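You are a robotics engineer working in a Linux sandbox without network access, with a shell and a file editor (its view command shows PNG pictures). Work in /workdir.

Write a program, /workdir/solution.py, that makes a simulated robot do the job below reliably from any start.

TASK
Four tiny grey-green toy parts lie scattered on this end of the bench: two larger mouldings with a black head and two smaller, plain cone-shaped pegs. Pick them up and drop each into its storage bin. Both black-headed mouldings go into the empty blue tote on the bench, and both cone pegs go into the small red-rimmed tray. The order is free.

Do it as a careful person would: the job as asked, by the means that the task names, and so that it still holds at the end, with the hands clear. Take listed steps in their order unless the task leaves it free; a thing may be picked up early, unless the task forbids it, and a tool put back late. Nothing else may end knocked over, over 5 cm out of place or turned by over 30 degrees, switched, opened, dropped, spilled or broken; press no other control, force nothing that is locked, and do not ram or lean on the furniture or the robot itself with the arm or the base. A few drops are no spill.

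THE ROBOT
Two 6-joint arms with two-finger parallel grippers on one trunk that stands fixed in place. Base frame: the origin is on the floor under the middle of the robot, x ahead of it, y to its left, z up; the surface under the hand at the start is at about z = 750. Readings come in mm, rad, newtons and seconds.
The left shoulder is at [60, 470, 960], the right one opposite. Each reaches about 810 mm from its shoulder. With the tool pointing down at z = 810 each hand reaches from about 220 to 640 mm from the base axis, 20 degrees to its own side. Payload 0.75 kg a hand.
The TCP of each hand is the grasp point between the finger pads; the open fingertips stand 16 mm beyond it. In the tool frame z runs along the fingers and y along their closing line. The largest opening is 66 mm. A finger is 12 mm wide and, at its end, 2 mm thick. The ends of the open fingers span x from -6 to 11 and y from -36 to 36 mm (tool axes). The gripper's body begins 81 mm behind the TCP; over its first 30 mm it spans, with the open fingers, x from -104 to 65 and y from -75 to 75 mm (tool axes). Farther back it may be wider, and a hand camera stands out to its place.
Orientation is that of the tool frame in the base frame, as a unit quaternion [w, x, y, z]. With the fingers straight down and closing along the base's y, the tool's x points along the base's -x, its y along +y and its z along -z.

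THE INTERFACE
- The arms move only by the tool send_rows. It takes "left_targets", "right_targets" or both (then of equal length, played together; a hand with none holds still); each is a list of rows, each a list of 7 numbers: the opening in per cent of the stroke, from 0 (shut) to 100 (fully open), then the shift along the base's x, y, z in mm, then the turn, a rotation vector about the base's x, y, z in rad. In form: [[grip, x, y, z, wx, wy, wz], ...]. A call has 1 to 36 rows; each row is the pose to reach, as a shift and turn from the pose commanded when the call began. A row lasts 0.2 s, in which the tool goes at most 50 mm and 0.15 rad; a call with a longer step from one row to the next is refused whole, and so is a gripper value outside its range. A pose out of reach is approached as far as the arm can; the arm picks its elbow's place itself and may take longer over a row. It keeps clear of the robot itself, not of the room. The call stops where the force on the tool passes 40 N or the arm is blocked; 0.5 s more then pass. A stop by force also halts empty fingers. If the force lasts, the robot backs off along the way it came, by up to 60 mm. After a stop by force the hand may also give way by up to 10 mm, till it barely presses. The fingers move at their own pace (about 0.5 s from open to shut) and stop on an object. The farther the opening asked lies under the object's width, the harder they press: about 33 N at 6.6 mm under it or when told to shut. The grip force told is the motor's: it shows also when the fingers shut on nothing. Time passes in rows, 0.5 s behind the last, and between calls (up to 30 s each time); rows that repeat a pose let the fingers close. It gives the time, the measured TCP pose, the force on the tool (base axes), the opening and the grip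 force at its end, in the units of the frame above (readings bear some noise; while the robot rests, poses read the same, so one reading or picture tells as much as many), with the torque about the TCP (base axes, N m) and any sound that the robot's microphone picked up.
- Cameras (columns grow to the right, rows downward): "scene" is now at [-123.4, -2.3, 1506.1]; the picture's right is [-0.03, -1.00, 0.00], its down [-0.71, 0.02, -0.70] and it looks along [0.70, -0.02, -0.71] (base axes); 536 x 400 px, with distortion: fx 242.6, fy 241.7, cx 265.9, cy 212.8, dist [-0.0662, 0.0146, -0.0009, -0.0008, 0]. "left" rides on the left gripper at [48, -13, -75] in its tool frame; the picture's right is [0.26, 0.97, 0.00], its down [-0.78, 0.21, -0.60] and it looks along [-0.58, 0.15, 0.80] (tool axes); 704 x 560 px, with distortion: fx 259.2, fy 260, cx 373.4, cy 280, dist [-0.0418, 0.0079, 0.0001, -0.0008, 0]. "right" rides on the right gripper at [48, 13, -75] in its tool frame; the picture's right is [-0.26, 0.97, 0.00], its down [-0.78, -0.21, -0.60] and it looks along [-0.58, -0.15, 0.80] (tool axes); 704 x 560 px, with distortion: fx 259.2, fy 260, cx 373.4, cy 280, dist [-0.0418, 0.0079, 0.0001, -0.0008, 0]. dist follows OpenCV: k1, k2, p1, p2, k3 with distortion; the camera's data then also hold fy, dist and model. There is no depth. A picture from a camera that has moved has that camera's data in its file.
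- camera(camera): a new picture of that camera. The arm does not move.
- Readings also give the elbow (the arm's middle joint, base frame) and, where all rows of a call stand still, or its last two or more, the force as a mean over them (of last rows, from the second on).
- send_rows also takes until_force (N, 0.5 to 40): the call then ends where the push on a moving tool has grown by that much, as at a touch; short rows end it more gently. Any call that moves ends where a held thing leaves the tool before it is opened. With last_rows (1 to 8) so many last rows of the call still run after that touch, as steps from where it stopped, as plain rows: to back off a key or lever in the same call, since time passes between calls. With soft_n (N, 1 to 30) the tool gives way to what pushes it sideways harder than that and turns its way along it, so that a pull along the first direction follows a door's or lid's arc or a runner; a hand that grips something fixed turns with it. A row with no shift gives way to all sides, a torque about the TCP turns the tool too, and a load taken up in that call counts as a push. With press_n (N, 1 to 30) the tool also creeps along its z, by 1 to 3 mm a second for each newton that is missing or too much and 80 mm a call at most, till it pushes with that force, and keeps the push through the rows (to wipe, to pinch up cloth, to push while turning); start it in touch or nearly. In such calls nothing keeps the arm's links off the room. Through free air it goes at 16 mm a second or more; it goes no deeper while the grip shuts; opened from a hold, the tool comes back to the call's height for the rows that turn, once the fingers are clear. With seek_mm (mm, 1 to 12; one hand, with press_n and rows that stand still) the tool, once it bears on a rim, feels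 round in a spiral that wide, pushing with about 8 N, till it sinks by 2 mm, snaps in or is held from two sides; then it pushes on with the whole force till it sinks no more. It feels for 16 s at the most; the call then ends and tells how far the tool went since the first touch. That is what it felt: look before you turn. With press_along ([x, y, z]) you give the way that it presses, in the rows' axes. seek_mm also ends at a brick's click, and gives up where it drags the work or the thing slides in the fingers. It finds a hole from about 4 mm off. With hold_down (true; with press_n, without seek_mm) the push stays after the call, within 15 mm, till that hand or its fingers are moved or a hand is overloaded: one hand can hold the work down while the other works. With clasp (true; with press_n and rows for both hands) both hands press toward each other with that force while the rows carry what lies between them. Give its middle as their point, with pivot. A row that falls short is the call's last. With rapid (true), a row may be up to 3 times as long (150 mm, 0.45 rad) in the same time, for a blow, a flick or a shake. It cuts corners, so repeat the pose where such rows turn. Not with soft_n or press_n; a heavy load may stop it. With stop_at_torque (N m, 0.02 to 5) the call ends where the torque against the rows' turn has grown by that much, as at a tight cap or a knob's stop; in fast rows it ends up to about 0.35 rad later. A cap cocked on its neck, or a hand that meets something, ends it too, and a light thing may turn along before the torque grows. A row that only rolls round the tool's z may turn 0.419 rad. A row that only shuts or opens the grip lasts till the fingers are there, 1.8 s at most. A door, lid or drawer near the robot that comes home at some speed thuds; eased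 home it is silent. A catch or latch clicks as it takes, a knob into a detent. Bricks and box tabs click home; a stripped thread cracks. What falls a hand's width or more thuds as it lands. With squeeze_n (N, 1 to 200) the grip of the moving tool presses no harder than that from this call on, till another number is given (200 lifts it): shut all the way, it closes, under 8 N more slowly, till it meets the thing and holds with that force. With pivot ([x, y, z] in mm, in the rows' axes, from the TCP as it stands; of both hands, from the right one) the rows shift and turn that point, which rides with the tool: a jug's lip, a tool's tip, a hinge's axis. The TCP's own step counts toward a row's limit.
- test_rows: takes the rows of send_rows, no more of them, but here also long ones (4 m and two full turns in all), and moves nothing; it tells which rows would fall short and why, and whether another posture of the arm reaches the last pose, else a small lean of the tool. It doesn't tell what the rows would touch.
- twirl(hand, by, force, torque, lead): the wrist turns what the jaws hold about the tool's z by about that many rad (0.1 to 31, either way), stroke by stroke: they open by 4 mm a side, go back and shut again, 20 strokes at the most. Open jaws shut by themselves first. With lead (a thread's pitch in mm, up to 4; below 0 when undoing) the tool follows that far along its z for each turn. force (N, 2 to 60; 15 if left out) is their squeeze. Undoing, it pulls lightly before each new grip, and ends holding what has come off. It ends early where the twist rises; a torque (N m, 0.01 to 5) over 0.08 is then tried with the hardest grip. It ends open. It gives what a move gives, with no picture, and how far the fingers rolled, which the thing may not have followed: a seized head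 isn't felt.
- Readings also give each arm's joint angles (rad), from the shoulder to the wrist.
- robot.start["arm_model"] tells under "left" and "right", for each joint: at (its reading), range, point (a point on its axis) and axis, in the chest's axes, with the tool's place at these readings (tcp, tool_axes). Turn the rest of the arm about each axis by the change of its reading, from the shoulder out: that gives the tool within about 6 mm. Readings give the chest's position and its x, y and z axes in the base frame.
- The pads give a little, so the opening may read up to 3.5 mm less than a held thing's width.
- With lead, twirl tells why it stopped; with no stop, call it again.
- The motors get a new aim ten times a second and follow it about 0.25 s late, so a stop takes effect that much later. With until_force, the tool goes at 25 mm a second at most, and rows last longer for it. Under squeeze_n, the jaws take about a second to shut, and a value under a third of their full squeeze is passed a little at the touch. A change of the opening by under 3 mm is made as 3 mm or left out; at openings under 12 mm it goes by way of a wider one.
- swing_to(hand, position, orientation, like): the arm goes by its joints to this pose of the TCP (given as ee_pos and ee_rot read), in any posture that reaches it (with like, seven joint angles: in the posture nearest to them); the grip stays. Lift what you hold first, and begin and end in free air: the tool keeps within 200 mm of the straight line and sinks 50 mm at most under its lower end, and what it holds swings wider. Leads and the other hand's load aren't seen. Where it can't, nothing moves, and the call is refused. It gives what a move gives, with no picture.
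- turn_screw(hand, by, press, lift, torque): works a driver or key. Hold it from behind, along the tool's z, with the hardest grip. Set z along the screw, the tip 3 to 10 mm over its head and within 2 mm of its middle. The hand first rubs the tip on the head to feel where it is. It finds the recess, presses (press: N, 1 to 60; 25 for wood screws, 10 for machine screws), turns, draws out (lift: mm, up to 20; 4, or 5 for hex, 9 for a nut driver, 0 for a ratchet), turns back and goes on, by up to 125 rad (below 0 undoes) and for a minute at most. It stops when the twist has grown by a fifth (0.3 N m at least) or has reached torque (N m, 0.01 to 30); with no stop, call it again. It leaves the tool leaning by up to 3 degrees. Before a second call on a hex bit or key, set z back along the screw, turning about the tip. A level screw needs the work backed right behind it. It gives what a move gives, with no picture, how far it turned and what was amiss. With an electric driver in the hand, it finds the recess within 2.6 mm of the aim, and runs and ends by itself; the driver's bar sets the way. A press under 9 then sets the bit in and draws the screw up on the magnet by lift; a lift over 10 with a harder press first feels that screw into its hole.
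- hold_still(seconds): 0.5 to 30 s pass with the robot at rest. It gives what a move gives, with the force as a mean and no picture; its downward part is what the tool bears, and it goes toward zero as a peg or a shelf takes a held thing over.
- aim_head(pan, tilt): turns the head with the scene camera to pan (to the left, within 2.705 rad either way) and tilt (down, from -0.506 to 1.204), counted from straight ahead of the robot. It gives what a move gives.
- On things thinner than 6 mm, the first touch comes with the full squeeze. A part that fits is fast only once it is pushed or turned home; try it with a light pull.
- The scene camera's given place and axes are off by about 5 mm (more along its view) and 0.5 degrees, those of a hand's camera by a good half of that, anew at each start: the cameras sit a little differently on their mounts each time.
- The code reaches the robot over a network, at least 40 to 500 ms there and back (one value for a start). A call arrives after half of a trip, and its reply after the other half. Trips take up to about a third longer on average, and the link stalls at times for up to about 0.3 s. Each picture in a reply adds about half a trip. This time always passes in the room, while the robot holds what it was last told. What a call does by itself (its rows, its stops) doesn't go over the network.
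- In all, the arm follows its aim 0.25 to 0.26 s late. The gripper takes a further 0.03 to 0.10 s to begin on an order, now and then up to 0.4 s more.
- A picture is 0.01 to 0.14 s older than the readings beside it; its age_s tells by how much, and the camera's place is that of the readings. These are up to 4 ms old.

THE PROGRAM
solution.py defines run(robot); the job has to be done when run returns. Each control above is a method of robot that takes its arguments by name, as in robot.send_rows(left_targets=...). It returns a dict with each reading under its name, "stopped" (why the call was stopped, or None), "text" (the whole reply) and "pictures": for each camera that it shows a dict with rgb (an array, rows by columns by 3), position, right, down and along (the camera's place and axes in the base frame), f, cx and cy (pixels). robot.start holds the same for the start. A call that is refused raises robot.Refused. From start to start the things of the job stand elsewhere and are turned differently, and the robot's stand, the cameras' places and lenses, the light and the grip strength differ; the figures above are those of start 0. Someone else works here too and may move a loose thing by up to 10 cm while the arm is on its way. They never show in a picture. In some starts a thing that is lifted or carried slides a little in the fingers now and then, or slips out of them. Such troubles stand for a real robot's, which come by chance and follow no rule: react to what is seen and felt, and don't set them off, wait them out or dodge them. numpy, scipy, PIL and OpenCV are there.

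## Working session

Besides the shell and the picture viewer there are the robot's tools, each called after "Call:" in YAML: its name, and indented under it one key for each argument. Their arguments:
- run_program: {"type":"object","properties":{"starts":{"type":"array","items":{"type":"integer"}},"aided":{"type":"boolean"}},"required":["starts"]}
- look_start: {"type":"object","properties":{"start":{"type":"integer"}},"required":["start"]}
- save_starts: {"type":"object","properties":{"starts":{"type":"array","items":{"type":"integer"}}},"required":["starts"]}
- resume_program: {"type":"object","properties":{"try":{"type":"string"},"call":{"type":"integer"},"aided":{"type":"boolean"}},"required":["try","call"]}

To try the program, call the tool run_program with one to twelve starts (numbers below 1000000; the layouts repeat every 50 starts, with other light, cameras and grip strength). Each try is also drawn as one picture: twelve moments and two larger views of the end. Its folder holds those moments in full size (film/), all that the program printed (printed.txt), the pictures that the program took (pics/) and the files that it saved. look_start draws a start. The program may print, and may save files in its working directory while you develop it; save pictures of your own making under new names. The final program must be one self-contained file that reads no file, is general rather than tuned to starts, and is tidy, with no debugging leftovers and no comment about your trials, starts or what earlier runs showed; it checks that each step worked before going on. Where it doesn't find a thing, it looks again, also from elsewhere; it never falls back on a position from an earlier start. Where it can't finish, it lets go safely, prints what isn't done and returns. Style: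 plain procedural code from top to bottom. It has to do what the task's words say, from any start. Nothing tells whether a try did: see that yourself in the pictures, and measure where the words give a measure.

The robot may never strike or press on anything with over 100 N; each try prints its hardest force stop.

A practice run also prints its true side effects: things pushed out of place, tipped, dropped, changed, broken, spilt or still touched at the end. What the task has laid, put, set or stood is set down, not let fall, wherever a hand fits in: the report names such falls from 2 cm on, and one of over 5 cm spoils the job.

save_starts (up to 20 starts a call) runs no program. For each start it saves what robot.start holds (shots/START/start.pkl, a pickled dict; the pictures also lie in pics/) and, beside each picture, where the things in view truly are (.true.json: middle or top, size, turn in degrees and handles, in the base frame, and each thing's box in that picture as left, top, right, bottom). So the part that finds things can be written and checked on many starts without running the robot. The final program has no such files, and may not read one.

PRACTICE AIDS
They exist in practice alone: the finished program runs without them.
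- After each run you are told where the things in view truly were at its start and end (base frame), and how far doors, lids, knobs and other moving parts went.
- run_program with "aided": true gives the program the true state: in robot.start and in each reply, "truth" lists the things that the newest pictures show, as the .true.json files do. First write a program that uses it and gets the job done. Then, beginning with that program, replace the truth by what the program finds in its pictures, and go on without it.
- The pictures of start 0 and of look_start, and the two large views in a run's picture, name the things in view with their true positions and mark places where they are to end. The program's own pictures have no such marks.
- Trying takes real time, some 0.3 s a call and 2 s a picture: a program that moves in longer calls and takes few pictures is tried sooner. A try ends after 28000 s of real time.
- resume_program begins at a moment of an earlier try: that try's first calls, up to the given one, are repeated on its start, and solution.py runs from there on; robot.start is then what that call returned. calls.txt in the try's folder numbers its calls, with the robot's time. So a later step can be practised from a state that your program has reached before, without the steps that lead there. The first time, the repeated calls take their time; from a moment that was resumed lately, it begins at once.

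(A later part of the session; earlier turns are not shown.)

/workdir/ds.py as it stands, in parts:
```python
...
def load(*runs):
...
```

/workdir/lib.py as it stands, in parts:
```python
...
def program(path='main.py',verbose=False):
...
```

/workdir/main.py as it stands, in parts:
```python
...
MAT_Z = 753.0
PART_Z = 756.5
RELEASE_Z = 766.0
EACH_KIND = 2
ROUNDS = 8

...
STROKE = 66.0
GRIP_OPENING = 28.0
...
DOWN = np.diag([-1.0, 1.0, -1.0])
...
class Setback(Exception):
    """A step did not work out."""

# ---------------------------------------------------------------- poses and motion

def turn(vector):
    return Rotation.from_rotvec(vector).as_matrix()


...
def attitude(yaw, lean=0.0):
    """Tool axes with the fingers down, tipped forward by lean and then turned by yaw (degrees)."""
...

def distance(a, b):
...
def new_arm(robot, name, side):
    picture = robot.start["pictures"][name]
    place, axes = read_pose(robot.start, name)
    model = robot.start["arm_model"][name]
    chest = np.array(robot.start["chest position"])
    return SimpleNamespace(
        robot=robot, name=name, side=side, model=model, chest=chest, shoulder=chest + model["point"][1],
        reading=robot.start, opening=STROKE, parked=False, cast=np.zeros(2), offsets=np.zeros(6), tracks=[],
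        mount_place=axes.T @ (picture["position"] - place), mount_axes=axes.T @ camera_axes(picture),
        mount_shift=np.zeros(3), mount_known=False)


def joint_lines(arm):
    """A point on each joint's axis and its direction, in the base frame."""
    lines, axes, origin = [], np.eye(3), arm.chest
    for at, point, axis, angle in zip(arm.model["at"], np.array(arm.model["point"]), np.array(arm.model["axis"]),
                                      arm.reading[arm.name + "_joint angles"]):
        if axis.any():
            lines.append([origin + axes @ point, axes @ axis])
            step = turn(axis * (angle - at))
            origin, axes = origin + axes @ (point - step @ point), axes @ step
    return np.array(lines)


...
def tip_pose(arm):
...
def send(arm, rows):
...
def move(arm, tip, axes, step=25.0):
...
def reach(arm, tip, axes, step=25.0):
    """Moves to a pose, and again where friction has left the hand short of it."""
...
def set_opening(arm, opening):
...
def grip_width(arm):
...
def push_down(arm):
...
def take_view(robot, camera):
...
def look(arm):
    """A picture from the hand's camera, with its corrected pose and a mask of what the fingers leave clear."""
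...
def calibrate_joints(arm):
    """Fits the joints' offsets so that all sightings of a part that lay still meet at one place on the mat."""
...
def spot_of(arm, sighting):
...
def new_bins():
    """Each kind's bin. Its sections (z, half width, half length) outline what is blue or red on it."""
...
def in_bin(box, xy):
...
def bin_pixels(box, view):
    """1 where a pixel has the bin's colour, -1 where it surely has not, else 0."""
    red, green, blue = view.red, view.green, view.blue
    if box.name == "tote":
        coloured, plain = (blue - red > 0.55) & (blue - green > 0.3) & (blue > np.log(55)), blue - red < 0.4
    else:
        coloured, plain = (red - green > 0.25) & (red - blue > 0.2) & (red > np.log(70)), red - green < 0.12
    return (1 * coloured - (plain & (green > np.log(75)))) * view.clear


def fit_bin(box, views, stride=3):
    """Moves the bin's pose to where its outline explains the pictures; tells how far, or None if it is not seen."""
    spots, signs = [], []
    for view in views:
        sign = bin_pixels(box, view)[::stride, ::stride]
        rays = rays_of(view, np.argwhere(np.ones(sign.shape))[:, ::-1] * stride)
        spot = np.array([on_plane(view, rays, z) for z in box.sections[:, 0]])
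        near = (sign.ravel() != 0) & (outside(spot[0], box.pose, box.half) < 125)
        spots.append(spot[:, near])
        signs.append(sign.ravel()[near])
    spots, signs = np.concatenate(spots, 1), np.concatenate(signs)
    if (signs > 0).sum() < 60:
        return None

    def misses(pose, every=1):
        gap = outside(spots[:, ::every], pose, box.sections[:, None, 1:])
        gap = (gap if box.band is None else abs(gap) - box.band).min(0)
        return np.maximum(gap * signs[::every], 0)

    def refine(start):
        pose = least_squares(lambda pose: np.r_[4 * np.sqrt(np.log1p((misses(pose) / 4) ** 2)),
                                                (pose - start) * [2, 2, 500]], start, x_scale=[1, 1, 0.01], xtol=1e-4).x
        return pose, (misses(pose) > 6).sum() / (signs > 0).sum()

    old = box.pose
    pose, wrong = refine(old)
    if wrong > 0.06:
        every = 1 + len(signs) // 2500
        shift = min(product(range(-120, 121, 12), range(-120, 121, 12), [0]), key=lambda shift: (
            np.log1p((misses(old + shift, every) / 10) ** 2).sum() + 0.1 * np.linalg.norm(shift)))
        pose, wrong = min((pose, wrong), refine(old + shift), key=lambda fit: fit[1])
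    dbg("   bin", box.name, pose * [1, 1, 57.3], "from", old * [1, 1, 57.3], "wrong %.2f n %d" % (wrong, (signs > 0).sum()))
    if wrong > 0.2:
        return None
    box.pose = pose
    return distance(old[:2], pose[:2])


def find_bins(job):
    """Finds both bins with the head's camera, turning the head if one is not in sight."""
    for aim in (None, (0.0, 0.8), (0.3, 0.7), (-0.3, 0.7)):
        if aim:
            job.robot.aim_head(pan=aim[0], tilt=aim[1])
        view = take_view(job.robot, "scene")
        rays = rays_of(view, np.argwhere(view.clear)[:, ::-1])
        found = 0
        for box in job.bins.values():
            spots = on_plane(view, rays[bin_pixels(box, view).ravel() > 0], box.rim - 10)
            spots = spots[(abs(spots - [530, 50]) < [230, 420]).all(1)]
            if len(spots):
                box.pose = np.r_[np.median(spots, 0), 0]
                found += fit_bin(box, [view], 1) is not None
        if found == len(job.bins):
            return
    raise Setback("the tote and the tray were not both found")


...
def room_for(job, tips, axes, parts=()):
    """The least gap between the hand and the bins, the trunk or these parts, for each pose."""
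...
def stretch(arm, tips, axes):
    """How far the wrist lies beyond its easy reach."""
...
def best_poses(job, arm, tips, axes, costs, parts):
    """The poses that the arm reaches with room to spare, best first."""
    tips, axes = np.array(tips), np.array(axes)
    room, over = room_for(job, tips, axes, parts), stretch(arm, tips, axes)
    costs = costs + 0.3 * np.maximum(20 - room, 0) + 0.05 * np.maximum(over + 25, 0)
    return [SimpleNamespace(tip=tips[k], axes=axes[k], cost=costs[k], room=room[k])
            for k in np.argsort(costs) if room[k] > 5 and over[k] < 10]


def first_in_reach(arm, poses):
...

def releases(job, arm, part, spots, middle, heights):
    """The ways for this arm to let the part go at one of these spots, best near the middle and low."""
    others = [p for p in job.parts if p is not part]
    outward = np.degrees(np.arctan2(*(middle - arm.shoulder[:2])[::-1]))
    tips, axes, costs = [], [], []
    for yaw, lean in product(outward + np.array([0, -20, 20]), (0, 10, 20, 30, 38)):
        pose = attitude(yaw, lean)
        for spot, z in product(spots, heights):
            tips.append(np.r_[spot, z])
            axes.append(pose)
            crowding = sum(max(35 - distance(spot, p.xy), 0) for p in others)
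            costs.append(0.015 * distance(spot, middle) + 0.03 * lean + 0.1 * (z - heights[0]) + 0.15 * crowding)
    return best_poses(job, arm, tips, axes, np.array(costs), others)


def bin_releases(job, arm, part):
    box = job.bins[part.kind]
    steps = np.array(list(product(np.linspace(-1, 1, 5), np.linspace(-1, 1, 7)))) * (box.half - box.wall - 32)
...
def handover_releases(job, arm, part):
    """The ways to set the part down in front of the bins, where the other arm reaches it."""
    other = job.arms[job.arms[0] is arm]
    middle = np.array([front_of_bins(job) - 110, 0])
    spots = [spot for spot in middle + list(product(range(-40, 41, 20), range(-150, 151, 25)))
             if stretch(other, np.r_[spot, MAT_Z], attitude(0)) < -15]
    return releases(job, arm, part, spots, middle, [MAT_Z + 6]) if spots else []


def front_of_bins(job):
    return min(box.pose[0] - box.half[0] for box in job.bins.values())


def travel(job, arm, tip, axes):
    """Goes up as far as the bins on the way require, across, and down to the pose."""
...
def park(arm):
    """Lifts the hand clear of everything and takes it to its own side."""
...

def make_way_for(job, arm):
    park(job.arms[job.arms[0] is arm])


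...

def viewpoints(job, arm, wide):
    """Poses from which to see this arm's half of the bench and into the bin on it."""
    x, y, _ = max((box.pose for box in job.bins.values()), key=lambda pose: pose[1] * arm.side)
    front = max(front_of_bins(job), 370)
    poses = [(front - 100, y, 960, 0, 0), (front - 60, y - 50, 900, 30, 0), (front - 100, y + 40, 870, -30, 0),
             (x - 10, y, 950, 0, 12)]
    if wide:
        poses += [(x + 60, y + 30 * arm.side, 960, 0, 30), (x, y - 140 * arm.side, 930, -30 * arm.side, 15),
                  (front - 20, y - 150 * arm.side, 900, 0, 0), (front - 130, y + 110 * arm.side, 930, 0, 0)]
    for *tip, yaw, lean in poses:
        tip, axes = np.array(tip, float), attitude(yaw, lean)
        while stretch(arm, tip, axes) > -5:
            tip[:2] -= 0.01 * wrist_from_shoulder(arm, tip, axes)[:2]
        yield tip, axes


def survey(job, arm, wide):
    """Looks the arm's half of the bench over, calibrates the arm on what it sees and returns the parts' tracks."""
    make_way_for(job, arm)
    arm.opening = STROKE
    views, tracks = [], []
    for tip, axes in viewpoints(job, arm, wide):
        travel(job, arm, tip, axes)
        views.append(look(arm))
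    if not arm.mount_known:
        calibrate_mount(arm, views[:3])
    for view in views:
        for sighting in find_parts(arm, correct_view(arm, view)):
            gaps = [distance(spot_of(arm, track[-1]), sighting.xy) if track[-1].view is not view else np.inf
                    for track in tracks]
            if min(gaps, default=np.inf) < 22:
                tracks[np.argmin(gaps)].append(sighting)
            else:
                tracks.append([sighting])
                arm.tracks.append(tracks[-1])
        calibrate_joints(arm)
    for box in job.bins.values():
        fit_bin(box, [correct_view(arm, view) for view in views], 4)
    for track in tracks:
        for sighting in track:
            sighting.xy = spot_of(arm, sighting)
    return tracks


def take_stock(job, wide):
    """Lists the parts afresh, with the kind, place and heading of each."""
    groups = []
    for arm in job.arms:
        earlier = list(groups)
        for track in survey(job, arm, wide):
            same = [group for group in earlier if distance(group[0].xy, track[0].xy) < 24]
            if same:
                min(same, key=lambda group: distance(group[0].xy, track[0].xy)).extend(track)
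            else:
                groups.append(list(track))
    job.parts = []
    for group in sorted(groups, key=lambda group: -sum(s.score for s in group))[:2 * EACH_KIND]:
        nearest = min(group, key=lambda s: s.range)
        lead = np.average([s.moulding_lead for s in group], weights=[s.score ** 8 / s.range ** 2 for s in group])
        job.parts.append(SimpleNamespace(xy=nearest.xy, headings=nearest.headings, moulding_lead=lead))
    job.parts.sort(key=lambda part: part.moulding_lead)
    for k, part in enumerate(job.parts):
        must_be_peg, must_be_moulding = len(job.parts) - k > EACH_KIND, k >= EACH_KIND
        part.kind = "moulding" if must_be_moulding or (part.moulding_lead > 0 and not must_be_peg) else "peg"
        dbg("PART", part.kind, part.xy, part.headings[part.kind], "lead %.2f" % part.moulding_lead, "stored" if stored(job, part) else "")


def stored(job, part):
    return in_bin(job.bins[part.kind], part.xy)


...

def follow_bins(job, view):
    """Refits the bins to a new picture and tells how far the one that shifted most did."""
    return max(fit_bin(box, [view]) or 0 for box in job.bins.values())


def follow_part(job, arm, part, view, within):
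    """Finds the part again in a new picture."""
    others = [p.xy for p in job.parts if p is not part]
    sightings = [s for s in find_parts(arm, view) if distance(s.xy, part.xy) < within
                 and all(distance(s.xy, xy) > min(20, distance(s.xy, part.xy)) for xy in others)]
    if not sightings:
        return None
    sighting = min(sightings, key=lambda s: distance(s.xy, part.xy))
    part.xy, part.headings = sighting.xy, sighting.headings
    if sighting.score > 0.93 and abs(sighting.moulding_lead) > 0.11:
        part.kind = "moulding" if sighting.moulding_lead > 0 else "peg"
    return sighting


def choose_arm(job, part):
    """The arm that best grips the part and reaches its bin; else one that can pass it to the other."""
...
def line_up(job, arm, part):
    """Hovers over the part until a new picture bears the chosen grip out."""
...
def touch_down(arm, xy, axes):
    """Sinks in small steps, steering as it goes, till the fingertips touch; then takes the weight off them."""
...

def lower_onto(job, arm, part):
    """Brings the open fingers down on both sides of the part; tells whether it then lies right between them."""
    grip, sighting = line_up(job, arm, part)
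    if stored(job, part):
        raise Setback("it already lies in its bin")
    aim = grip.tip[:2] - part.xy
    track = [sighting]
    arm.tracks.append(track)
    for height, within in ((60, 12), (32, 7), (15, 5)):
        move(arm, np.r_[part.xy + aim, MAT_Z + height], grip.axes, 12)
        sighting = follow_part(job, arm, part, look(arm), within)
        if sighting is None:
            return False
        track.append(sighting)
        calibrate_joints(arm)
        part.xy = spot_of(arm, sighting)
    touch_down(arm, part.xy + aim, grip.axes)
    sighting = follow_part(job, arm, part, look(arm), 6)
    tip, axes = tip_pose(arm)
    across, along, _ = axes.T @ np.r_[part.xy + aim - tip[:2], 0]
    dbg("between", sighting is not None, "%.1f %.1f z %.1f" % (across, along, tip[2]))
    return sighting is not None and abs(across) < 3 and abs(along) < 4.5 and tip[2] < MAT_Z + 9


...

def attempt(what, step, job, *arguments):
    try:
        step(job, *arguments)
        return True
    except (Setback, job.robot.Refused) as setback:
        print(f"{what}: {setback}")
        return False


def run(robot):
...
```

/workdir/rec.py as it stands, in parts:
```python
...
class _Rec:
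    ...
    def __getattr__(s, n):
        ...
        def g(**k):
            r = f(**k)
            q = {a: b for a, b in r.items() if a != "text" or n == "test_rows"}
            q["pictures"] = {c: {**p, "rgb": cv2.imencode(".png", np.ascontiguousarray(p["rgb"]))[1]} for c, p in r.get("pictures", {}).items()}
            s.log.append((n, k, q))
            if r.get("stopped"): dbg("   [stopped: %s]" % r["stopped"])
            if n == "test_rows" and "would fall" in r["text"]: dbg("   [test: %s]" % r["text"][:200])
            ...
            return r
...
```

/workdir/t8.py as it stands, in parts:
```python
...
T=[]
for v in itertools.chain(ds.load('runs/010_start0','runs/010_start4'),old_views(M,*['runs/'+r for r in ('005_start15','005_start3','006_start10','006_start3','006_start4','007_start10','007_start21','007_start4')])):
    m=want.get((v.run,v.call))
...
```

```bash
cd /workdir && cat > t9.py <<'EOF'
from lib import *
import sys
M,G=program()
T=[]
want=[('010_start4',239),('010_start4',324),('010_start4',104)]
for v in ds.load('runs/010_start4'):
    if (v.run[5:],v.call) in want:
        B=M.new_bins(); im=np.uint8((v.rgb[...,::-1]/255)**0.8*255).copy()
        box=B['peg']; s=M.bin_pixels(box,v)
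        im[s>0]=(0,255,255)
        cv2.putText(im,str(v.call),(3,24),0,0.8,(0,255,255),2); T.append(cv2.resize(im,(600,477)))
cv2.imwrite('v.png',np.vstack([np.hstack(T[i:i+3]) for i in range(0,len(T),3)]))
EOF
python3 t9.py
```

```text
(no output)
```

View /workdir/v.png

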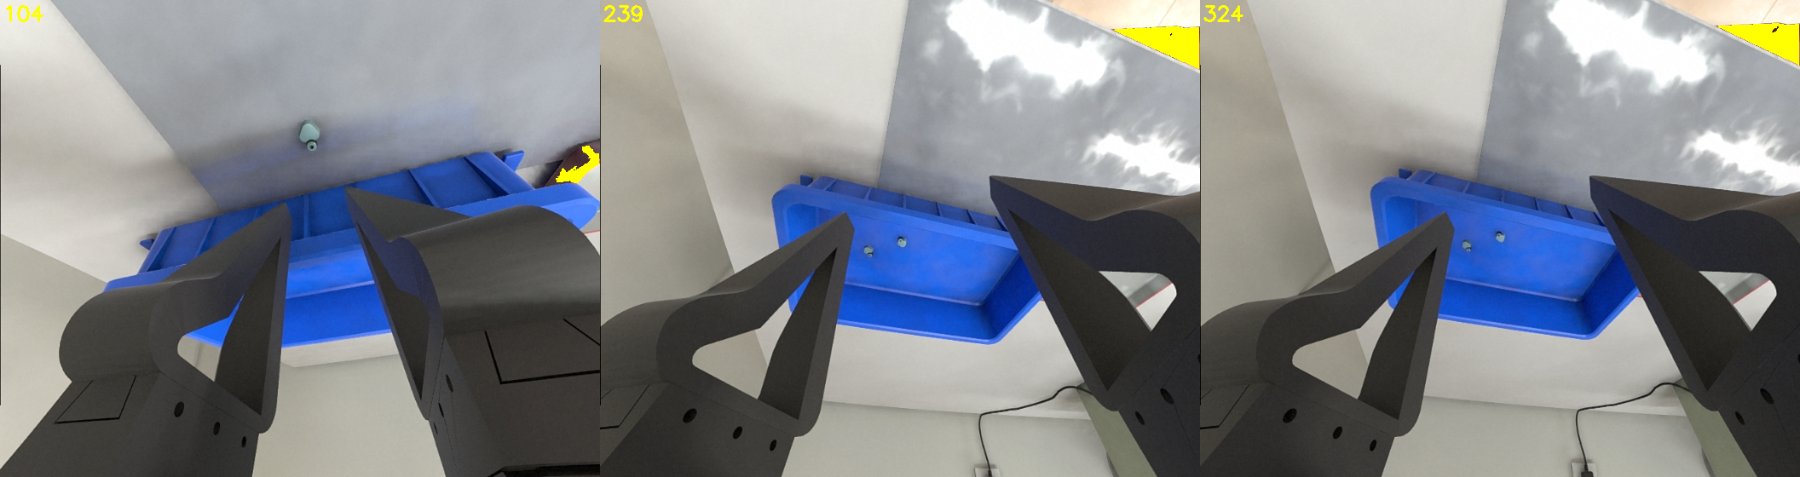

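```bash
cd /workdir && python3 - <<'EOF'
s=open('main.py').read()
def rep(a,b):
    global s
    assert s.count(a)==1,(s.count(a),a); s=s.replace(a,b)
def between(a,b,new):
    global s
    i=s.index(a); j=s.index(b,i) if b else len(s); s=s[:i]+new+s[j:]
rep("RELEASE_Z = 766.0\n","BIN_FLOOR_Z = 758.0\n")
rep("ROUNDS = 8","ROUNDS = 7")
rep('''        coloured, plain = (red - green > 0.25) & (red - blue > 0.2) & (red > np.log(70)), red - green < 0.12
''','''        coloured = (red - green > 0.25) & (red - blue > 0.2) & (green - blue < 0.4 * (red - green)) & (red > np.log(70))
        plain = red - green < 0.12
''')
rep('''    """Moves the bin's pose to where its outline explains the pictures; tells how far, or None if it is not seen."""''',
    '''    """Moves the bin's pose to where its outline explains the pictures; tells whether it was seen."""''')
rep('''    if (signs > 0).sum() < 60:
        return None
''','''    if (signs > 0).sum() < 60:
        return False
''')
rep("    if wrong > 0.06:\n","    if wrong > 0.06 or distance(pose[:2], old[:2]) > 25:\n")
rep('''    if wrong > 0.2:
        return None
    box.pose = pose
    return distance(old[:2], pose[:2])
''','''    if wrong < 0.2:
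        box.pose = pose
    return wrong < 0.2
''')
rep("found += fit_bin(box, [view], 1) is not None","found += fit_bin(box, [view], 1)")
rep("room[k] > 5 and over[k] < 10]","room[k] > 5 and over[k] < 25]")
between("def releases(","def front_of_bins(",'''def releases(job, arm, part, spots, middle, z):
    """The ways for this arm to set the part down at one of these spots, best near the middle and apart from others."""
    others = [p for p in job.parts if p is not part]
    outward = np.degrees(np.arctan2(*(middle - arm.shoulder[:2])[::-1]))
    tips, axes, costs = [], [], []
    for swing, lean in product((0, -18, 18, -36, 36), (0, 8, 16, 24, 32, 38)):
        pose = attitude(outward + swing, lean)
        for spot in spots:
            tips.append(np.r_[spot, z])
            axes.append(pose)
            crowding = sum(max(50 - distance(spot, p.xy), 0) for p in others)
            costs.append(0.015 * distance(spot, middle) + 0.03 * lean + 0.005 * abs(swing) + 0.1 * crowding)
    return best_poses(job, arm, tips, axes, np.array(costs), others)


def bin_releases(job, arm, part):
    box = job.bins[part.kind]
    steps = np.array(list(product(np.linspace(-1, 1, 5), np.linspace(-1, 1, 8)))) * (box.half - box.wall - 32)
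    spots = box.pose[:2] + steps @ turn([0, 0, box.pose[2]])[:2, :2].T
    return releases(job, arm, part, spots, box.pose[:2], BIN_FLOOR_Z)


def handover_releases(job, arm, part):
    """The ways to set the part down in front of the bins, where the other arm reaches it."""
    other = job.arms[job.arms[0] is arm]
    middle = np.array([front_of_bins(job) - 110, 0])
    spots = [spot for spot in middle + list(product(range(-40, 41, 20), range(-150, 151, 25)))
             if stretch(other, np.r_[spot, MAT_Z], attitude(0)) < -15]
    return releases(job, arm, part, spots, middle, MAT_Z) if spots else []


''')
rep('''def viewpoints(job, arm, wide):
    """Poses from which to see this arm's half of the bench and into the bin on it."""
    x, y, _ = max((box.pose for box in job.bins.values()), key=lambda pose: pose[1] * arm.side)
''','''def bin_on_side(job, side):
    return max(job.bins.values(), key=lambda box: box.pose[1] * side)


def viewpoints(job, arm, wide):
    """Poses from which to see this arm's half of the bench and into the bin on it."""
    x, y, _ = bin_on_side(job, arm.side).pose
''')
rep('''            sighting.xy = spot_of(arm, sighting)
    return tracks
''','''            sighting.xy = spot_of(arm, sighting)
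    return [track for track in tracks if not in_bin(bin_on_side(job, -arm.side), track[0].xy)]
''')
between("def take_stock(","def stored(",'''def new_part(job, sightings):
    """A part as these sightings show it. Lying in a bin counts a little for being of that bin's kind."""
    nearest = min(sightings, key=lambda s: s.range)
    lead = np.average([s.moulding_lead for s in sightings], weights=[s.score ** 8 / s.range ** 2 for s in sightings])
    lead += 0.08 * in_bin(job.bins["moulding"], nearest.xy) - 0.08 * in_bin(job.bins["peg"], nearest.xy)
    return SimpleNamespace(xy=nearest.xy, headings=nearest.headings, moulding_lead=lead)


def take_stock(job, wide):
    """Finds the bins and lists the parts afresh, with the kind, place and heading of each."""
    for arm in job.arms:
        park(arm)
    find_bins(job)
    groups = []
    for arm in job.arms:
        unmatched = list(groups)
        for track in survey(job, arm, wide):
            gaps = [distance(group[0].xy, track[0].xy) for group in unmatched]
            if min(gaps, default=np.inf) < 32:
                unmatched.pop(np.argmin(gaps)).extend(track)
            else:
                groups.append(list(track))
    parts = [new_part(job, group) for group in groups if len(group) > 1 or group[0].score > 0.84]
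    job.parts = sorted(parts, key=lambda part: part.moulding_lead)
    pegs = sum(part.moulding_lead < 0 for part in parts)
    if len(parts) <= 2 * EACH_KIND:
        pegs = np.clip(pegs, len(parts) - EACH_KIND, EACH_KIND)
    for k, part in enumerate(job.parts):
        part.kind = "peg" if k < pegs else "moulding"
        dbg("PART", part.kind, part.xy, part.headings[part.kind], "lead %.2f" % part.moulding_lead, "stored" if stored(job, part) else "")


''')
between("def follow_bins(","def follow_part(",'''def follow_bins(job, view):
    """Refits the bins to a hand's picture, after the head's camera has shown whether one was moved far."""
    overview = take_view(job.robot, "scene")
    for box in job.bins.values():
        old = box.pose
        fit_bin(box, [overview], 1)
        if distance(box.pose[:2], old[:2]) < 35:
            box.pose = old
        fit_bin(box, [view])


''')
rep("abs(sighting.moulding_lead) > 0.11","abs(sighting.moulding_lead) > 0.06")
between("def lower_onto(","def attempt(",'''def hover_z(pose, height):
    """The height for the middle of the fingertips at which their lowest corner is this far above the pose."""
    return pose.tip[2] + height + 12 * np.linalg.norm(pose.axes[:2, 2])


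def lower_onto(job, arm, part):
    """Brings the open fingers down round the part; gives the grip if the part then lies right between them."""
    grip, sighting = line_up(job, arm, part)
    if stored(job, part):
        raise Setback("it already lies in its bin")
    aim = grip.tip[:2] - part.xy
    track = [sighting]
    arm.tracks.append(track)
    for height, within in ((60, 12), (32, 7), (15, 5)):
        move(arm, np.r_[part.xy + aim, hover_z(grip, height)], grip.axes, 12)
        sighting = follow_part(job, arm, part, look(arm), within)
        if sighting is None:
            return None
        track.append(sighting)
        calibrate_joints(arm)
        part.xy = spot_of(arm, sighting)
    touch_down(arm, part.xy + aim, grip.axes)
    sighting = follow_part(job, arm, part, look(arm), 6)
    tip, axes = tip_pose(arm)
    across, along, _ = axes.T @ np.r_[part.xy + aim - tip[:2], 0]
    dbg("between", sighting is not None, "%.1f %.1f z %.1f" % (across, along, tip[2]))
    return grip if sighting and abs(across) < 3 and abs(along) < 4.5 and tip[2] < hover_z(grip, 9) else None


def holding(arm):
    return arm.opening == 0 and 1.5 < grip_width(arm) < 20


def check_held(arm):
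    if not holding(arm):
        raise Setback("it is not in the fingers")


def pick_up(job, arm, part):
    arm.opening = GRIP_OPENING
    for _ in range(4):
        arm.last_grip = lower_onto(job, arm, part)
        if arm.last_grip:
            break
    else:
        raise Setback("the fingers do not get round it")
    set_opening(arm, 0)
    dbg("shut", grip_width(arm))
    check_held(arm)
    here, now = tip_pose(arm)
    move(arm, here + [0, 0, 45], now, 6)
    dbg("lifted", grip_width(arm))
    check_held(arm)


def set_down(arm, pose):
    """From above the pose: lowers the part till it touches, and opens the fingers just clear of the ground."""
    for height in (30, 12):
        move(arm, np.r_[pose.tip[:2], hover_z(pose, height)], pose.axes, 10)
    touch_down(arm, pose.tip[:2], pose.axes)
    send(arm, [[0, 0, 2.5, 0, 0, 0]] * 3)
    dbg("release", tip_pose(arm)[0], grip_width(arm), push_down(arm))
    set_opening(arm, GRIP_OPENING)


def put_down(job, arm, part):
    """Sets the part down in its bin or, where this arm does not reach that, on the mat for the other arm."""
    end = None
    for _ in range(5):
        ends = bin_releases(job, arm, part) or handover_releases(job, arm, part)
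        if end and any(distance(end.tip, e.tip) < 20 for e in ends[:200]) and room_for(job, end.tip, end.axes) > 5:
            break
        end = first_in_reach(arm, ends)
        dbg("end", end.tip, Rotation.from_matrix(end.axes @ DOWN.T).as_euler("ZYX", degrees=True), "cost %.1f room %.0f" % (end.cost, end.room))
        over = max([MAT_Z] + [box.rim for box in job.bins.values() if in_bin(box, end.tip[:2])]) + 40
        travel(job, arm, np.r_[end.tip[:2], over], end.axes)
        check_held(arm)
        follow_bins(job, look(arm))
    else:
        raise Setback("its bin does not stand still")
    set_down(arm, end)
    part.xy = end.tip[:2]
    reach(arm, end.tip + [0, 0, 100], end.axes, 12)
    if follow_part(job, arm, part, look(arm), 60) is None:
        raise Setback("it is not seen where it was let go")


def let_go_safely(job, arm):
    """After a setback: sets what the hand still holds back where it was taken from, and opens."""
    try:
        if holding(arm):
            travel(job, arm, arm.last_grip.tip + [0, 0, 45], arm.last_grip.axes)
            set_down(arm, arm.last_grip)
    finally:
        set_opening(arm, GRIP_OPENING)


def put_away(job, part):
    for _ in range(2):
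        arm = choose_arm(job, part)
        park(job.arms[job.arms[0] is arm])
        dbg("FETCH", part.kind, part.xy, arm.name)
        try:
            pick_up(job, arm, part)
            put_down(job, arm, part)
        except (Setback, job.robot.Refused):
            let_go_safely(job, arm)
            raise
        if stored(job, part):
            return


''')
between("def attempt(",None,'''def attempt(job, what, step, *arguments):
    try:
        step(*arguments)
        return True
    except (Setback, job.robot.Refused) as setback:
        print(f"{what}: {setback}")
        return False


def run(robot):
    job = SimpleNamespace(robot=robot, arms=[new_arm(robot, "left", 1), new_arm(robot, "right", -1)],
                          bins=new_bins(), parts=[])
    wide, fruitless = False, 0
    for rounds_left in reversed(range(ROUNDS)):
        if not attempt(job, "Taking stock", take_stock, job, wide):
            continue
        loose = [part for part in job.parts if not stored(job, part)]
        wide = len(job.parts) < 2 * EACH_KIND and not loose
        fruitless += wide
        if not rounds_left or fruitless > 2 or not (loose or wide):
            break
        for part in sorted(loose, key=lambda part: -part.xy[1]):
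            attempt(job, f"Putting a {part.kind} away", put_away, job, part)
    for arm in job.arms:
        attempt(job, f"Clearing the {arm.name} hand", park, arm)
    for kind, box in job.bins.items():
        count = sum(part.kind == kind and stored(job, part) for part in job.parts)
        print(f"{'Done' if count >= EACH_KIND else 'Not done'}: {count} of {EACH_KIND} {kind}s seen in the {box.name}.")
''')
between("def make_way_for(","# ------------------------",'')
rep("    make_way_for(job, arm)\n    arm.opening = STROKE\n    views","    park(other_arm(job, arm))\n    arm.opening = STROKE\n    views")
rep("park(job.arms[job.arms[0] is arm])","park(other_arm(job, arm))")
rep("    other = job.arms[job.arms[0] is arm]\n","")
rep("if stretch(other, np.r_[spot","if stretch(other_arm(job, arm), np.r_[spot")
rep("def joint_lines(arm):",'''def other_arm(job, arm):
    return next(other for other in job.arms if other is not arm)


def joint_lines(arm):''')
rep("mount_shift=np.zeros(3), mount_known=False)","mount_shift=np.zeros(3), mount_known=False, last_grip=None)")
open('main.py','w').write(s)
r=open('rec.py').read()
r=r.replace("            r = f(**k)\n","            if len(s.log) > 520: raise RuntimeError('cap')\n            r = f(**k)\n")
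open('rec.py','w').write(r)
EOF
cat main.py rec.py > solution.py; python3 -m pyflakes main.py 2>&1 | grep -v "'dbg'" ; head -12 summ.txt
cat > t12.py <<'EOF'
# planning check on true layouts
from lib import *
import json,glob,time
M,G=program(); np.set_printoptions(precision=0,suppress=True)
from scipy.spatial.transform import Rotation
def eul(a): return Rotation.from_matrix(a@M.DOWN.T).as_euler('ZYX',degrees=True)[:2]
for st in range(0,40):
    start=pickle.load(open('shots/%d/start.pkl'%st,'rb')); robot=SimpleNamespace(start=start)
    T=json.load(open(glob.glob('shots/%d/pics/*scene.true.json'%st)[0])); T=T if isinstance(T,list) else [v for v in T.values() if isinstance(v,list)][0]
    job=SimpleNamespace(robot=robot,arms=[M.new_arm(robot,'left',1),M.new_arm(robot,'right',-1)],bins=M.new_bins(),parts=[])
    for b in job.bins.values():
        t=[t for t in T if b.name in t['name']][0]; b.pose=np.r_[np.array(t['centre'][:2])+(8,8),0]
    out=[]
    for kind,arm in (('peg',job.arms[0]),('moulding',job.arms[1])):
        for i in range(2):
            p=SimpleNamespace(kind=kind,xy=np.zeros(2)); job.parts.append(p); t0=time.time()
            e=M.bin_releases(job,arm,p)
            if not e: out.append('NONE'); continue
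            e=e[0]; p.xy=e.tip[:2]
            out.append('%s%s r%.0f s%.0f'%(e.tip[:2]-job.bins[kind].pose[:2],eul(e.axes),e.room,M.stretch(arm,e.tip,e.axes)))
    print(st,job.bins['moulding'].pose[:2],*out,'%.2f'%(time.time()-t0))
EOF
python3 t12.py
```

```text
python3.13: No module named pyflakes
== 0 L [326.7, 261.7, 1097.4] [-0.003, 0.001, 1.0, 0.003] R [285.2, -55.1, 1068.8] [-0.003, -0.001, 1.0, -0.005] [0.0, -0.1, 960.0] [-0.026, 0.791]
    black-headed m (385.0, -114.0, 757.0) [18.0, 13.0, 7.0] -48.0 0 [753.0, 760.0] lr
    black-headed m (416.0, 101.0, 757.0) [18.0, 13.0, 7.0] -11.0 0 [753.0, 760.0] lr
    cone peg       (308.0, 254.0, 755.0) [11.0, 6.0, 13.0] -20.0 82 [751.0, 759.0] lr
    cone peg       (323.0, 180.0, 755.0) [11.0, 6.0, 13.0] -90.0 82 [751.0, 759.0] lr
    empty blue tot (526.0, -79.0, 786.0) [310.0, 200.0, 68.0] -90.0 1 [750.0, 822.0] slr
    fan speed knob (455.0, 548.0, 820.0) None None None None sl
    small red tray (501.0, 213.0, 763.0) [200.0, 110.0, 22.0] -90.0 2 [750.0, 776.0] slr
== 1 L [331.5, 255.4, 1120.0] [-0.004, 0.001, 1.0, 0.003] R [283.5, -61.3, 1080.3] [-0.003, -0.001, 1.0, -0.005] [-0.0, -0.1, 960.2] [0.272, 0.759]
    black-headed m (362.0, -115.0, 757.0) [18.0, 13.0, 7.0] -104.0 0 [753.0, 760.0] lr
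    black-headed m (374.0, -16.0, 757.0) [18.0, 13.0, 7.0] -77.0 0 [753.0, 760.0] lr
    cone peg       (308.0, 254.0, 755.0) [11.0, 6.0, 13.0] -20.0 82 [751.0, 759.0] lr
0 [534. -71.] [0. 8.][-11.   0.] r22 s-42 [ -6. -41.][7. 0.] r21 s-23 [ 23. -72.][ 4. -8.] r19 s17 [ 46. -14.][  4. -24.] r23 s22 0.08
1 [534. -71.] [0. 8.][-11.   0.] r22 s-42 [ -6. -41.][7. 0.] r21 s-23 [ 23. -72.][ 4. -8.] r19 s17 [ 46. -14.][  4. -24.] r23 s22 0.08
2 [534. -71.] [0. 8.][-11.   0.] r22 s-41 [ -6. -41.][7. 0.] r21 s-22 [ 23. -72.][ 4. -8.] r19 s17 [ 46. -14.][  4. -24.] r23 s22 0.08
3 [534. -71.] [0. 8.][-11.   0.] r22 s-42 [ -6. -41.][7. 0.] r21 s-22 [ 23. -72.][ 4. -8.] r19 s17 [ 46. -14.][  4. -24.] r23 s22 0.08
4 [584. -71.] [0. 8.][-9. -8.] r20 s-26 [  6. -41.][ -9. -16.] r21 s-23 [ 46. -43.][  1. -38.] r12 s10 [ 46. -43.][  1. -38.] r11 s10 0.08
5 [484. -71.] [ 0. -8.][-14.   0.] r21 s-77 [-6. 41.][-14.   0.] r20 s-107 [  0. -14.][79. -8.] r23 s-3 [ 23. -72.][ 7. -8.] r17 s-24 0.08
6 [ 584. -121.] [6. 8.][-13. -16.] r20 s-25 [ 13. -41.][-13. -24.] r19 s-18 [ 46. -43.][ -2. -32.] r17 s-1 [-23. -72.][16.  0.] r14 s21 0.08
7 [ 584. -121.] [6. 8.][-13. -16.] r20 s-25 [ 13. -41.][-13. -24.] r19 s-18 [ 46. -43.][ -2. -32.] r17 s-1 [-23. -72.][16.  0.] r14 s21 0.08
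8 [534. -71.] [0. 8.][-11.   0.] r22 s-42 [ -6. -41.][7. 0.] r21 s-22 [ 23. -72.][ 4. -8.] r19 s17 [ 46. -14.][  4. -24.] r23 s22 0.08
9 [484. -21.] [0. 8.][-9.  0.] r22 s-109 [ -6. -41.][-9.  0.] r20 s-91 [ 23. -43.][29. -8.] r18 s23 [-23. -72.][29.  0.] r14 s-1 0.08
10 [534. -71.] [ 0. -8.][-11.   0.] r22 s-34 [-6. 41.][-11.   0.] r20 s-63 [ 23. -72.][ 4. -8.] r19 s17 [ 46. -14.][  4. -24.] r23 s22 0.08
11 [534. -71.] [0. 8.][-11.   0.] r22 s-42 [ -6. -41.][7. 0.] r21 s-23 [ 23. -72.][ 4. -8.] r19 s17 [ 46. -14.][  4. -24.] r23 s22 0.08
12 [534. -71.] [0. 8.][-11.   0.] r22 s-42 [ -6. -41.][7. 0.] r21 s-22 [ 23. -72.][ 4. -8.] r19 s17 [ 46. -14.][  4. -24.] r23 s22 0.08
13 [584. -71.] [0. 8.][-9. -8.] r20 s-26 [  6. -41.][ -9. -16.] r21 s-23 [ 46. -43.][  1. -38.] r12 s10 [ 46. -43.][  1. -38.] r11 s10 0.08
14 [534. -71.] [0. 8.][-11.   0.] r22 s-41 [ -6. -41.][7. 0.] r21 s-22 [ 23. -72.][ 4. -8.] r19 s17 [ 46. -14.][  4. -24.] r23 s22 0.08
15 [534. -71.] [ 0. -8.][-11.   0.] r22 s-34 [-6. 41.][-11.   0.] r20 s-63 [ 23. -72.][ 4. -8.] r19 s17 [ 46. -14.][  4. -24.] r23 s22 0.08
16 [584. -71.] [0. 8.][-9. -8.] r20 s-26 [  6. -41.][ -9. -16.] r21 s-23 [ 46. -43.][  1. -38.] r12 s10 [ 46. -43.][  1. -38.] r11 s10 0.08
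17 [534. -21.] [ 0. -8.][-6.  0.] r22 s-57 [-6. 41.][-6.  0.] r21 s-81 [ 23. -72.][  7. -16.] r12 s21 [-23. -43.][ 79. -16.] r5 s8 0.08
18 [534. -71.] [0. 8.][-11.   0.] r22 s-42 [ -6. -41.][7. 0.] r21 s-23 [ 23. -72.][ 4. -8.] r19 s17 [ 46. -14.][  4. -24.] r23 s22 0.08
19 [484. -21.] [0. 8.][-9.  0.] r22 s-109 [ -6. -41.][-9.  0.] r20 s-91 [ 23. -43.][29. -8.] r18 s23 [-23. -72.][29.  0.] r14 s-1 0.08
20 [484. -71.] [0. 8.][-14.   0.] r21 s-86 [ -6. -41.][4. 0.] r22 s-64 [  0. -14.][79. -8.] r23 s-3 [ 23. -72.][ 7. -8.] r17 s-24 0.08
21 [534. -71.] [ 0. -8.][-11.   0.] r22 s-34 [-6. 41.][-11.   0.] r20 s-63 [ 23. -72.][ 4. -8.] r19 s17 [ 46. -14.][  4. -24.] r23 s22 0.08
22 [484. -21.] [0. 8.][-9.  0.] r22 s-109 [ -6. -41.][-9.  0.] r20 s-91 [ 23. -43.][29. -8.] r18 s23 [-23. -72.][29.  0.] r14 s-1 0.08
23 [584. -21.] [-6.  8.][-4.  0.] r22 s-23 [  0. -41.][-4. -8.] r21 s-25 NONE NONE 0.08
24 [484. -21.] [ 0. -8.][-9.  0.] r22 s-102 [-6. 41.][-9.  0.] r21 s-128 [ 23. -43.][29. -8.] r18 s23 [-23. -72.][29.  0.] r14 s-1 0.08
25 [484. -71.] [ 0. -8.][-14.   0.] r21 s-77 [-6. 41.][-14.   0.] r20 s-107 [  0. -14.][79. -8.] r23 s-3 [ 23. -72.][ 7. -8.] r17 s-24 0.08
26 [584. -71.] [0. 8.][-9. -8.] r20 s-26 [  6. -41.][ -9. -16.] r21 s-23 [ 46. -43.][  1. -38.] r12 s10 [ 46. -43.][  1. -38.] r11 s10 0.08
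27 [534. -71.] [ 0. -8.][-11.   0.] r22 s-34 [-6. 41.][-11.   0.] r20 s-63 [ 23. -72.][ 4. -8.] r19 s17 [ 46. -14.][  4. -24.] r23 s22 0.08
28 [ 584. -121.] [6. 8.][-13. -16.] r20 s-24 [ 13. -41.][-13. -24.] r19 s-18 [ 46. -43.][ -2. -32.] r17 s-1 [-23. -72.][16.  0.] r14 s21 0.08
29 [534. -71.] [ 0. -8.][-11.   0.] r22 s-34 [-6. 41.][-11.   0.] r20 s-63 [ 23. -72.][ 4. -8.] r19 s17 [ 46. -14.][  4. -24.] r23 s22 0.08
30 [534. -21.] [ 0. -8.][-6.  0.] r22 s-57 [-6. 41.][-6.  0.] r21 s-81 [ 23. -72.][  7. -16.] r12 s21 [-23. -43.][ 79. -16.] r5 s8 0.08
31 [534. -71.] [0. 8.][-11.   0.] r22 s-42 [ -6. -41.][7. 0.] r21 s-22 [ 23. -72.][ 4. -8.] r19 s17 [ 46. -14.][  4. -24.] r23 s22 0.08
32 [534. -71.] [0. 8.][-11.   0.] r22 s-42 [ -6. -41.][7. 0.] r21 s-22 [ 23. -72.][ 4. -8.] r19 s17 [ 46. -14.][  4. -24.] r23 s22 0.08
33 [534. -71.] [0. 8.][-11.   0.] r22 s-41 [ -6. -41.][7. 0.] r21 s-22 [ 23. -72.][ 4. -8.] r19 s17 [ 46. -14.][  4. -24.] r23 s22 0.09
34 [534. -71.] [0. 8.][-11.   0.] r22 s-41 [ -6. -41.][7. 0.] r21 s-22 [ 23. -72.][ 4. -8.] r19 s17 [ 46. -14.][  4. -24.] r23 s22 0.08
35 [484. -71.] [ 0. -8.][-14.   0.] r21 s-76 [-6. 41.][-14.   0.] r20 s-107 [  0. -14.][79. -8.] r23 s-3 [ 23. -72.][ 7. -8.] r17 s-24 0.08
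36 [484. -71.] [ 0. -8.][-14.   0.] r21 s-76 [-6. 41.][-14.   0.] r20 s-107 [  0. -14.][79. -8.] r23 s-3 [ 23. -72.][ 7. -8.] r17 s-24 0.09
37 [ 584. -121.] [6. 8.][-13. -16.] r20 s-25 [ 13. -41.][-13. -24.] r19 s-18 [ 46. -43.][ -2. -32.] r17 s-1 [-23. -72.][16.  0.] r14 s21 0.08
38 [584. -71.] [0. 8.][-9. -8.] r21 s-26 [  6. -41.][ -9. -16.] r21 s-24 [ 46. -43.][  1. -38.] r12 s10 [ 46. -43.][  1. -38.] r11 s10 0.08
39 [484. -71.] [ 0. -8.][-14.   0.] r21 s-76 [-6. 41.][-14.   0.] r20 s-107 [  0. -14.][79. -8.] r23 s-3 [ 23. -72.][ 7. -8.] r17 s-24 0.08
```

```bash
cd /workdir && python3 - <<'EOF'
s=open('main.py').read()
def rep(a,b):
    global s
    assert s.count(a)==1,(s.count(a),a); s=s.replace(a,b)
def between(a,b,new):
    global s
    i=s.index(a); j=s.index(b,i) if b else len(s); s=s[:i]+new+s[j:]
between("def releases(","def bin_releases(",'''def releases(job, arm, part, spots, middle, heights):
    """The ways for this arm to let the part go at one of these spots: best low, near the middle, apart from others."""
    others = [p for p in job.parts if p is not part]
    spot_costs = [0.015 * distance(spot, middle) + 0.1 * sum(max(50 - distance(spot, p.xy), 0) for p in others)
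                  for spot in spots]
    outward = np.degrees(np.arctan2(*(middle - arm.shoulder[:2])[::-1]))
    tips, axes, costs = [], [], []
    for swing, lean in product((0, -18, 18, -36, 36), (0, 8, 16, 24, 32, 38)):
        pose = attitude(outward + swing, lean)
        for (spot, cost), z in product(zip(spots, spot_costs), heights):
            tips.append(np.r_[spot, z])
            axes.append(pose)
            costs.append(cost + 0.03 * lean + 0.005 * abs(swing) + np.interp(z - heights[0], [0, 20, 40], [0, 3, 12]))
    return best_poses(job, arm, tips, axes, np.array(costs), others)


''')
rep("spots, box.pose[:2], BIN_FLOOR_Z)","spots, box.pose[:2], BIN_FLOOR_Z + np.array([0, 12, 20, 28, 40]))")
rep("spots, middle, MAT_Z) if spots","spots, middle, [MAT_Z]) if spots")
rep("0.05 * np.maximum(over + 25, 0)","np.interp(over, [-25, 0, 25], [0, 1, 5])")
between("def set_down(","def put_down(",'''def set_down(arm, pose):
    """From above the pose: lowers the part, till it touches where the hand gets that low, and opens the fingers."""
    move(arm, np.r_[pose.tip[:2], hover_z(pose, 28)], pose.axes, 10)
    move(arm, np.r_[pose.tip[:2], hover_z(pose, 12)], pose.axes, 10)
    if pose.tip[2] > BIN_FLOOR_Z:
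        move(arm, pose.tip + [0, 0, 2], pose.axes, 5)
    else:
        touch_down(arm, pose.tip[:2], pose.axes)
        send(arm, [[0, 0, 2.5, 0, 0, 0]] * 3)
    dbg("release", tip_pose(arm)[0], grip_width(arm), push_down(arm))
    set_opening(arm, GRIP_OPENING)


''')
rep('''        ends = bin_releases(job, arm, part) or handover_releases(job, arm, part)
        if end and any(distance(end.tip, e.tip) < 20 for e in ends[:200]) and room_for(job, end.tip, end.axes) > 5:
            break
        end = first_in_reach(arm, ends)
''','''        end = first_in_reach(arm, bin_releases(job, arm, part) or handover_releases(job, arm, part))
''')
rep('''    end = None
    for _ in range(5):''','''    box = job.bins[part.kind]
    for _ in range(5):''')
rep('''        over = max([MAT_Z] + [box.rim for box in job.bins.values() if in_bin(box, end.tip[:2])]) + 40
        travel(job, arm, np.r_[end.tip[:2], over], end.axes)
        check_held(arm)
        follow_bins(job, look(arm))
''','''        bound_for_bin = in_bin(box, end.tip[:2])
        travel(job, arm, np.r_[end.tip[:2], (box.rim if bound_for_bin else MAT_Z) + 40], end.axes)
        check_held(arm)
        follow_bins(job, look(arm))
        if in_bin(box, end.tip[:2]) == bound_for_bin and room_for(job, end.tip, end.axes) > min(end.room, 16) - 5:
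            break
''')
open('main.py','w').write(s)
EOF
sed -i "s/(e.tip\[:2\]-job.bins\[kind\].pose\[:2\],eul/(e.tip-np.r_[job.bins[kind].pose[:2],758],eul/; s/for st in range(0,40)/for st in (0,4,5,6,9,17,23)/" t12.py; python3 t12.py
```

```text
0 [534. -71.] [ 0. -8.  0.][-11.   0.] r22 s-34 [-6. 41.  0.][-11.   0.] r20 s-63 [ 46. -14.   0.][  4. -32.] r16 s1 [-23. -72.  12.][ 4. -8.] r16 s-20 0.37
4 [584. -71.] [0. 8. 0.][-9. -8.] r20 s-26 [  6. -41.   0.][ -9. -16.] r21 s-23 [ 46. -43.   0.][  1. -38.] r12 s10 [-23. -72.  20.][  1. -16.] r14 s-3 0.41
5 [484. -71.] [0. 8. 0.][-14.   0.] r21 s-85 [ -6. -41.   0.][4. 0.] r22 s-64 [  0. -14.   0.][79. -8.] r23 s-3 [ 46. -14.   0.][  7. -24.] r20 s-17 0.36
6 [ 584. -121.] [6. 8. 0.][-13. -16.] r20 s-25 [ 13. -41.   0.][-13. -24.] r19 s-18 [ 46. -43.   0.][ -2. -32.] r17 s-1 [-23. -72.  12.][-2. -8.] r16 s-5 0.39
9 [484. -21.] [0. 8. 0.][-9.  0.] r22 s-109 [ -6. -41.   0.][-9.  0.] r20 s-91 [-23. -72.  12.][11.  0.] r20 s-1 [  0. -14.   0.][ 65. -16.] r12 s-1 0.36
17 [534. -21.] [ 0. -8.  0.][-6.  0.] r22 s-57 [-6. 41.  0.][-6.  0.] r21 s-81 [-23. -72.  12.][ 7. -8.] r16 s11 [ 23. -72.  12.][  7. -24.] r10 s-3 0.35
23 [584. -21.] [-6.  8.  0.][-4.  0.] r22 s-23 [  0. -41.   0.][-4. -8.] r21 s-25 [-23. -72.  20.][  5. -24.] r6 s3 [ 23. -72.  20.][  5. -32.] r5 s16 0.35
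```

```bash
cd /workdir && sed -i 's/0.3 \* np.maximum(20 - room, 0)/np.interp(room, [5, 10, 20], [8, 3, 0])/' main.py && python3 t12.py | tail -3 && cat main.py rec.py > solution.py
```

```text
9 [484. -21.] [0. 8. 0.][-9.  0.] r22 s-109 [ -6. -41.   0.][-9.  0.] r20 s-91 [-23. -72.  12.][11.  0.] r20 s-1 [  0. -14.   0.][ 65. -16.] r12 s-1 0.37
17 [534. -21.] [0. 8. 0.][-6.  0.] r22 s-63 [ -6. -41.   0.][-6.  0.] r21 s-47 [-23. -72.  12.][ 7. -8.] r16 s11 [ 23. -72.  12.][  7. -24.] r10 s-3 0.34
23 [584. -21.] [-6.  8.  0.][-4.  0.] r22 s-23 [  0. -41.   0.][-4. -8.] r21 s-25 [-23. -72.  20.][ 23. -16.] r10 s18 [  0. -72.  28.][ 23. -24.] r10 s9 0.46
```

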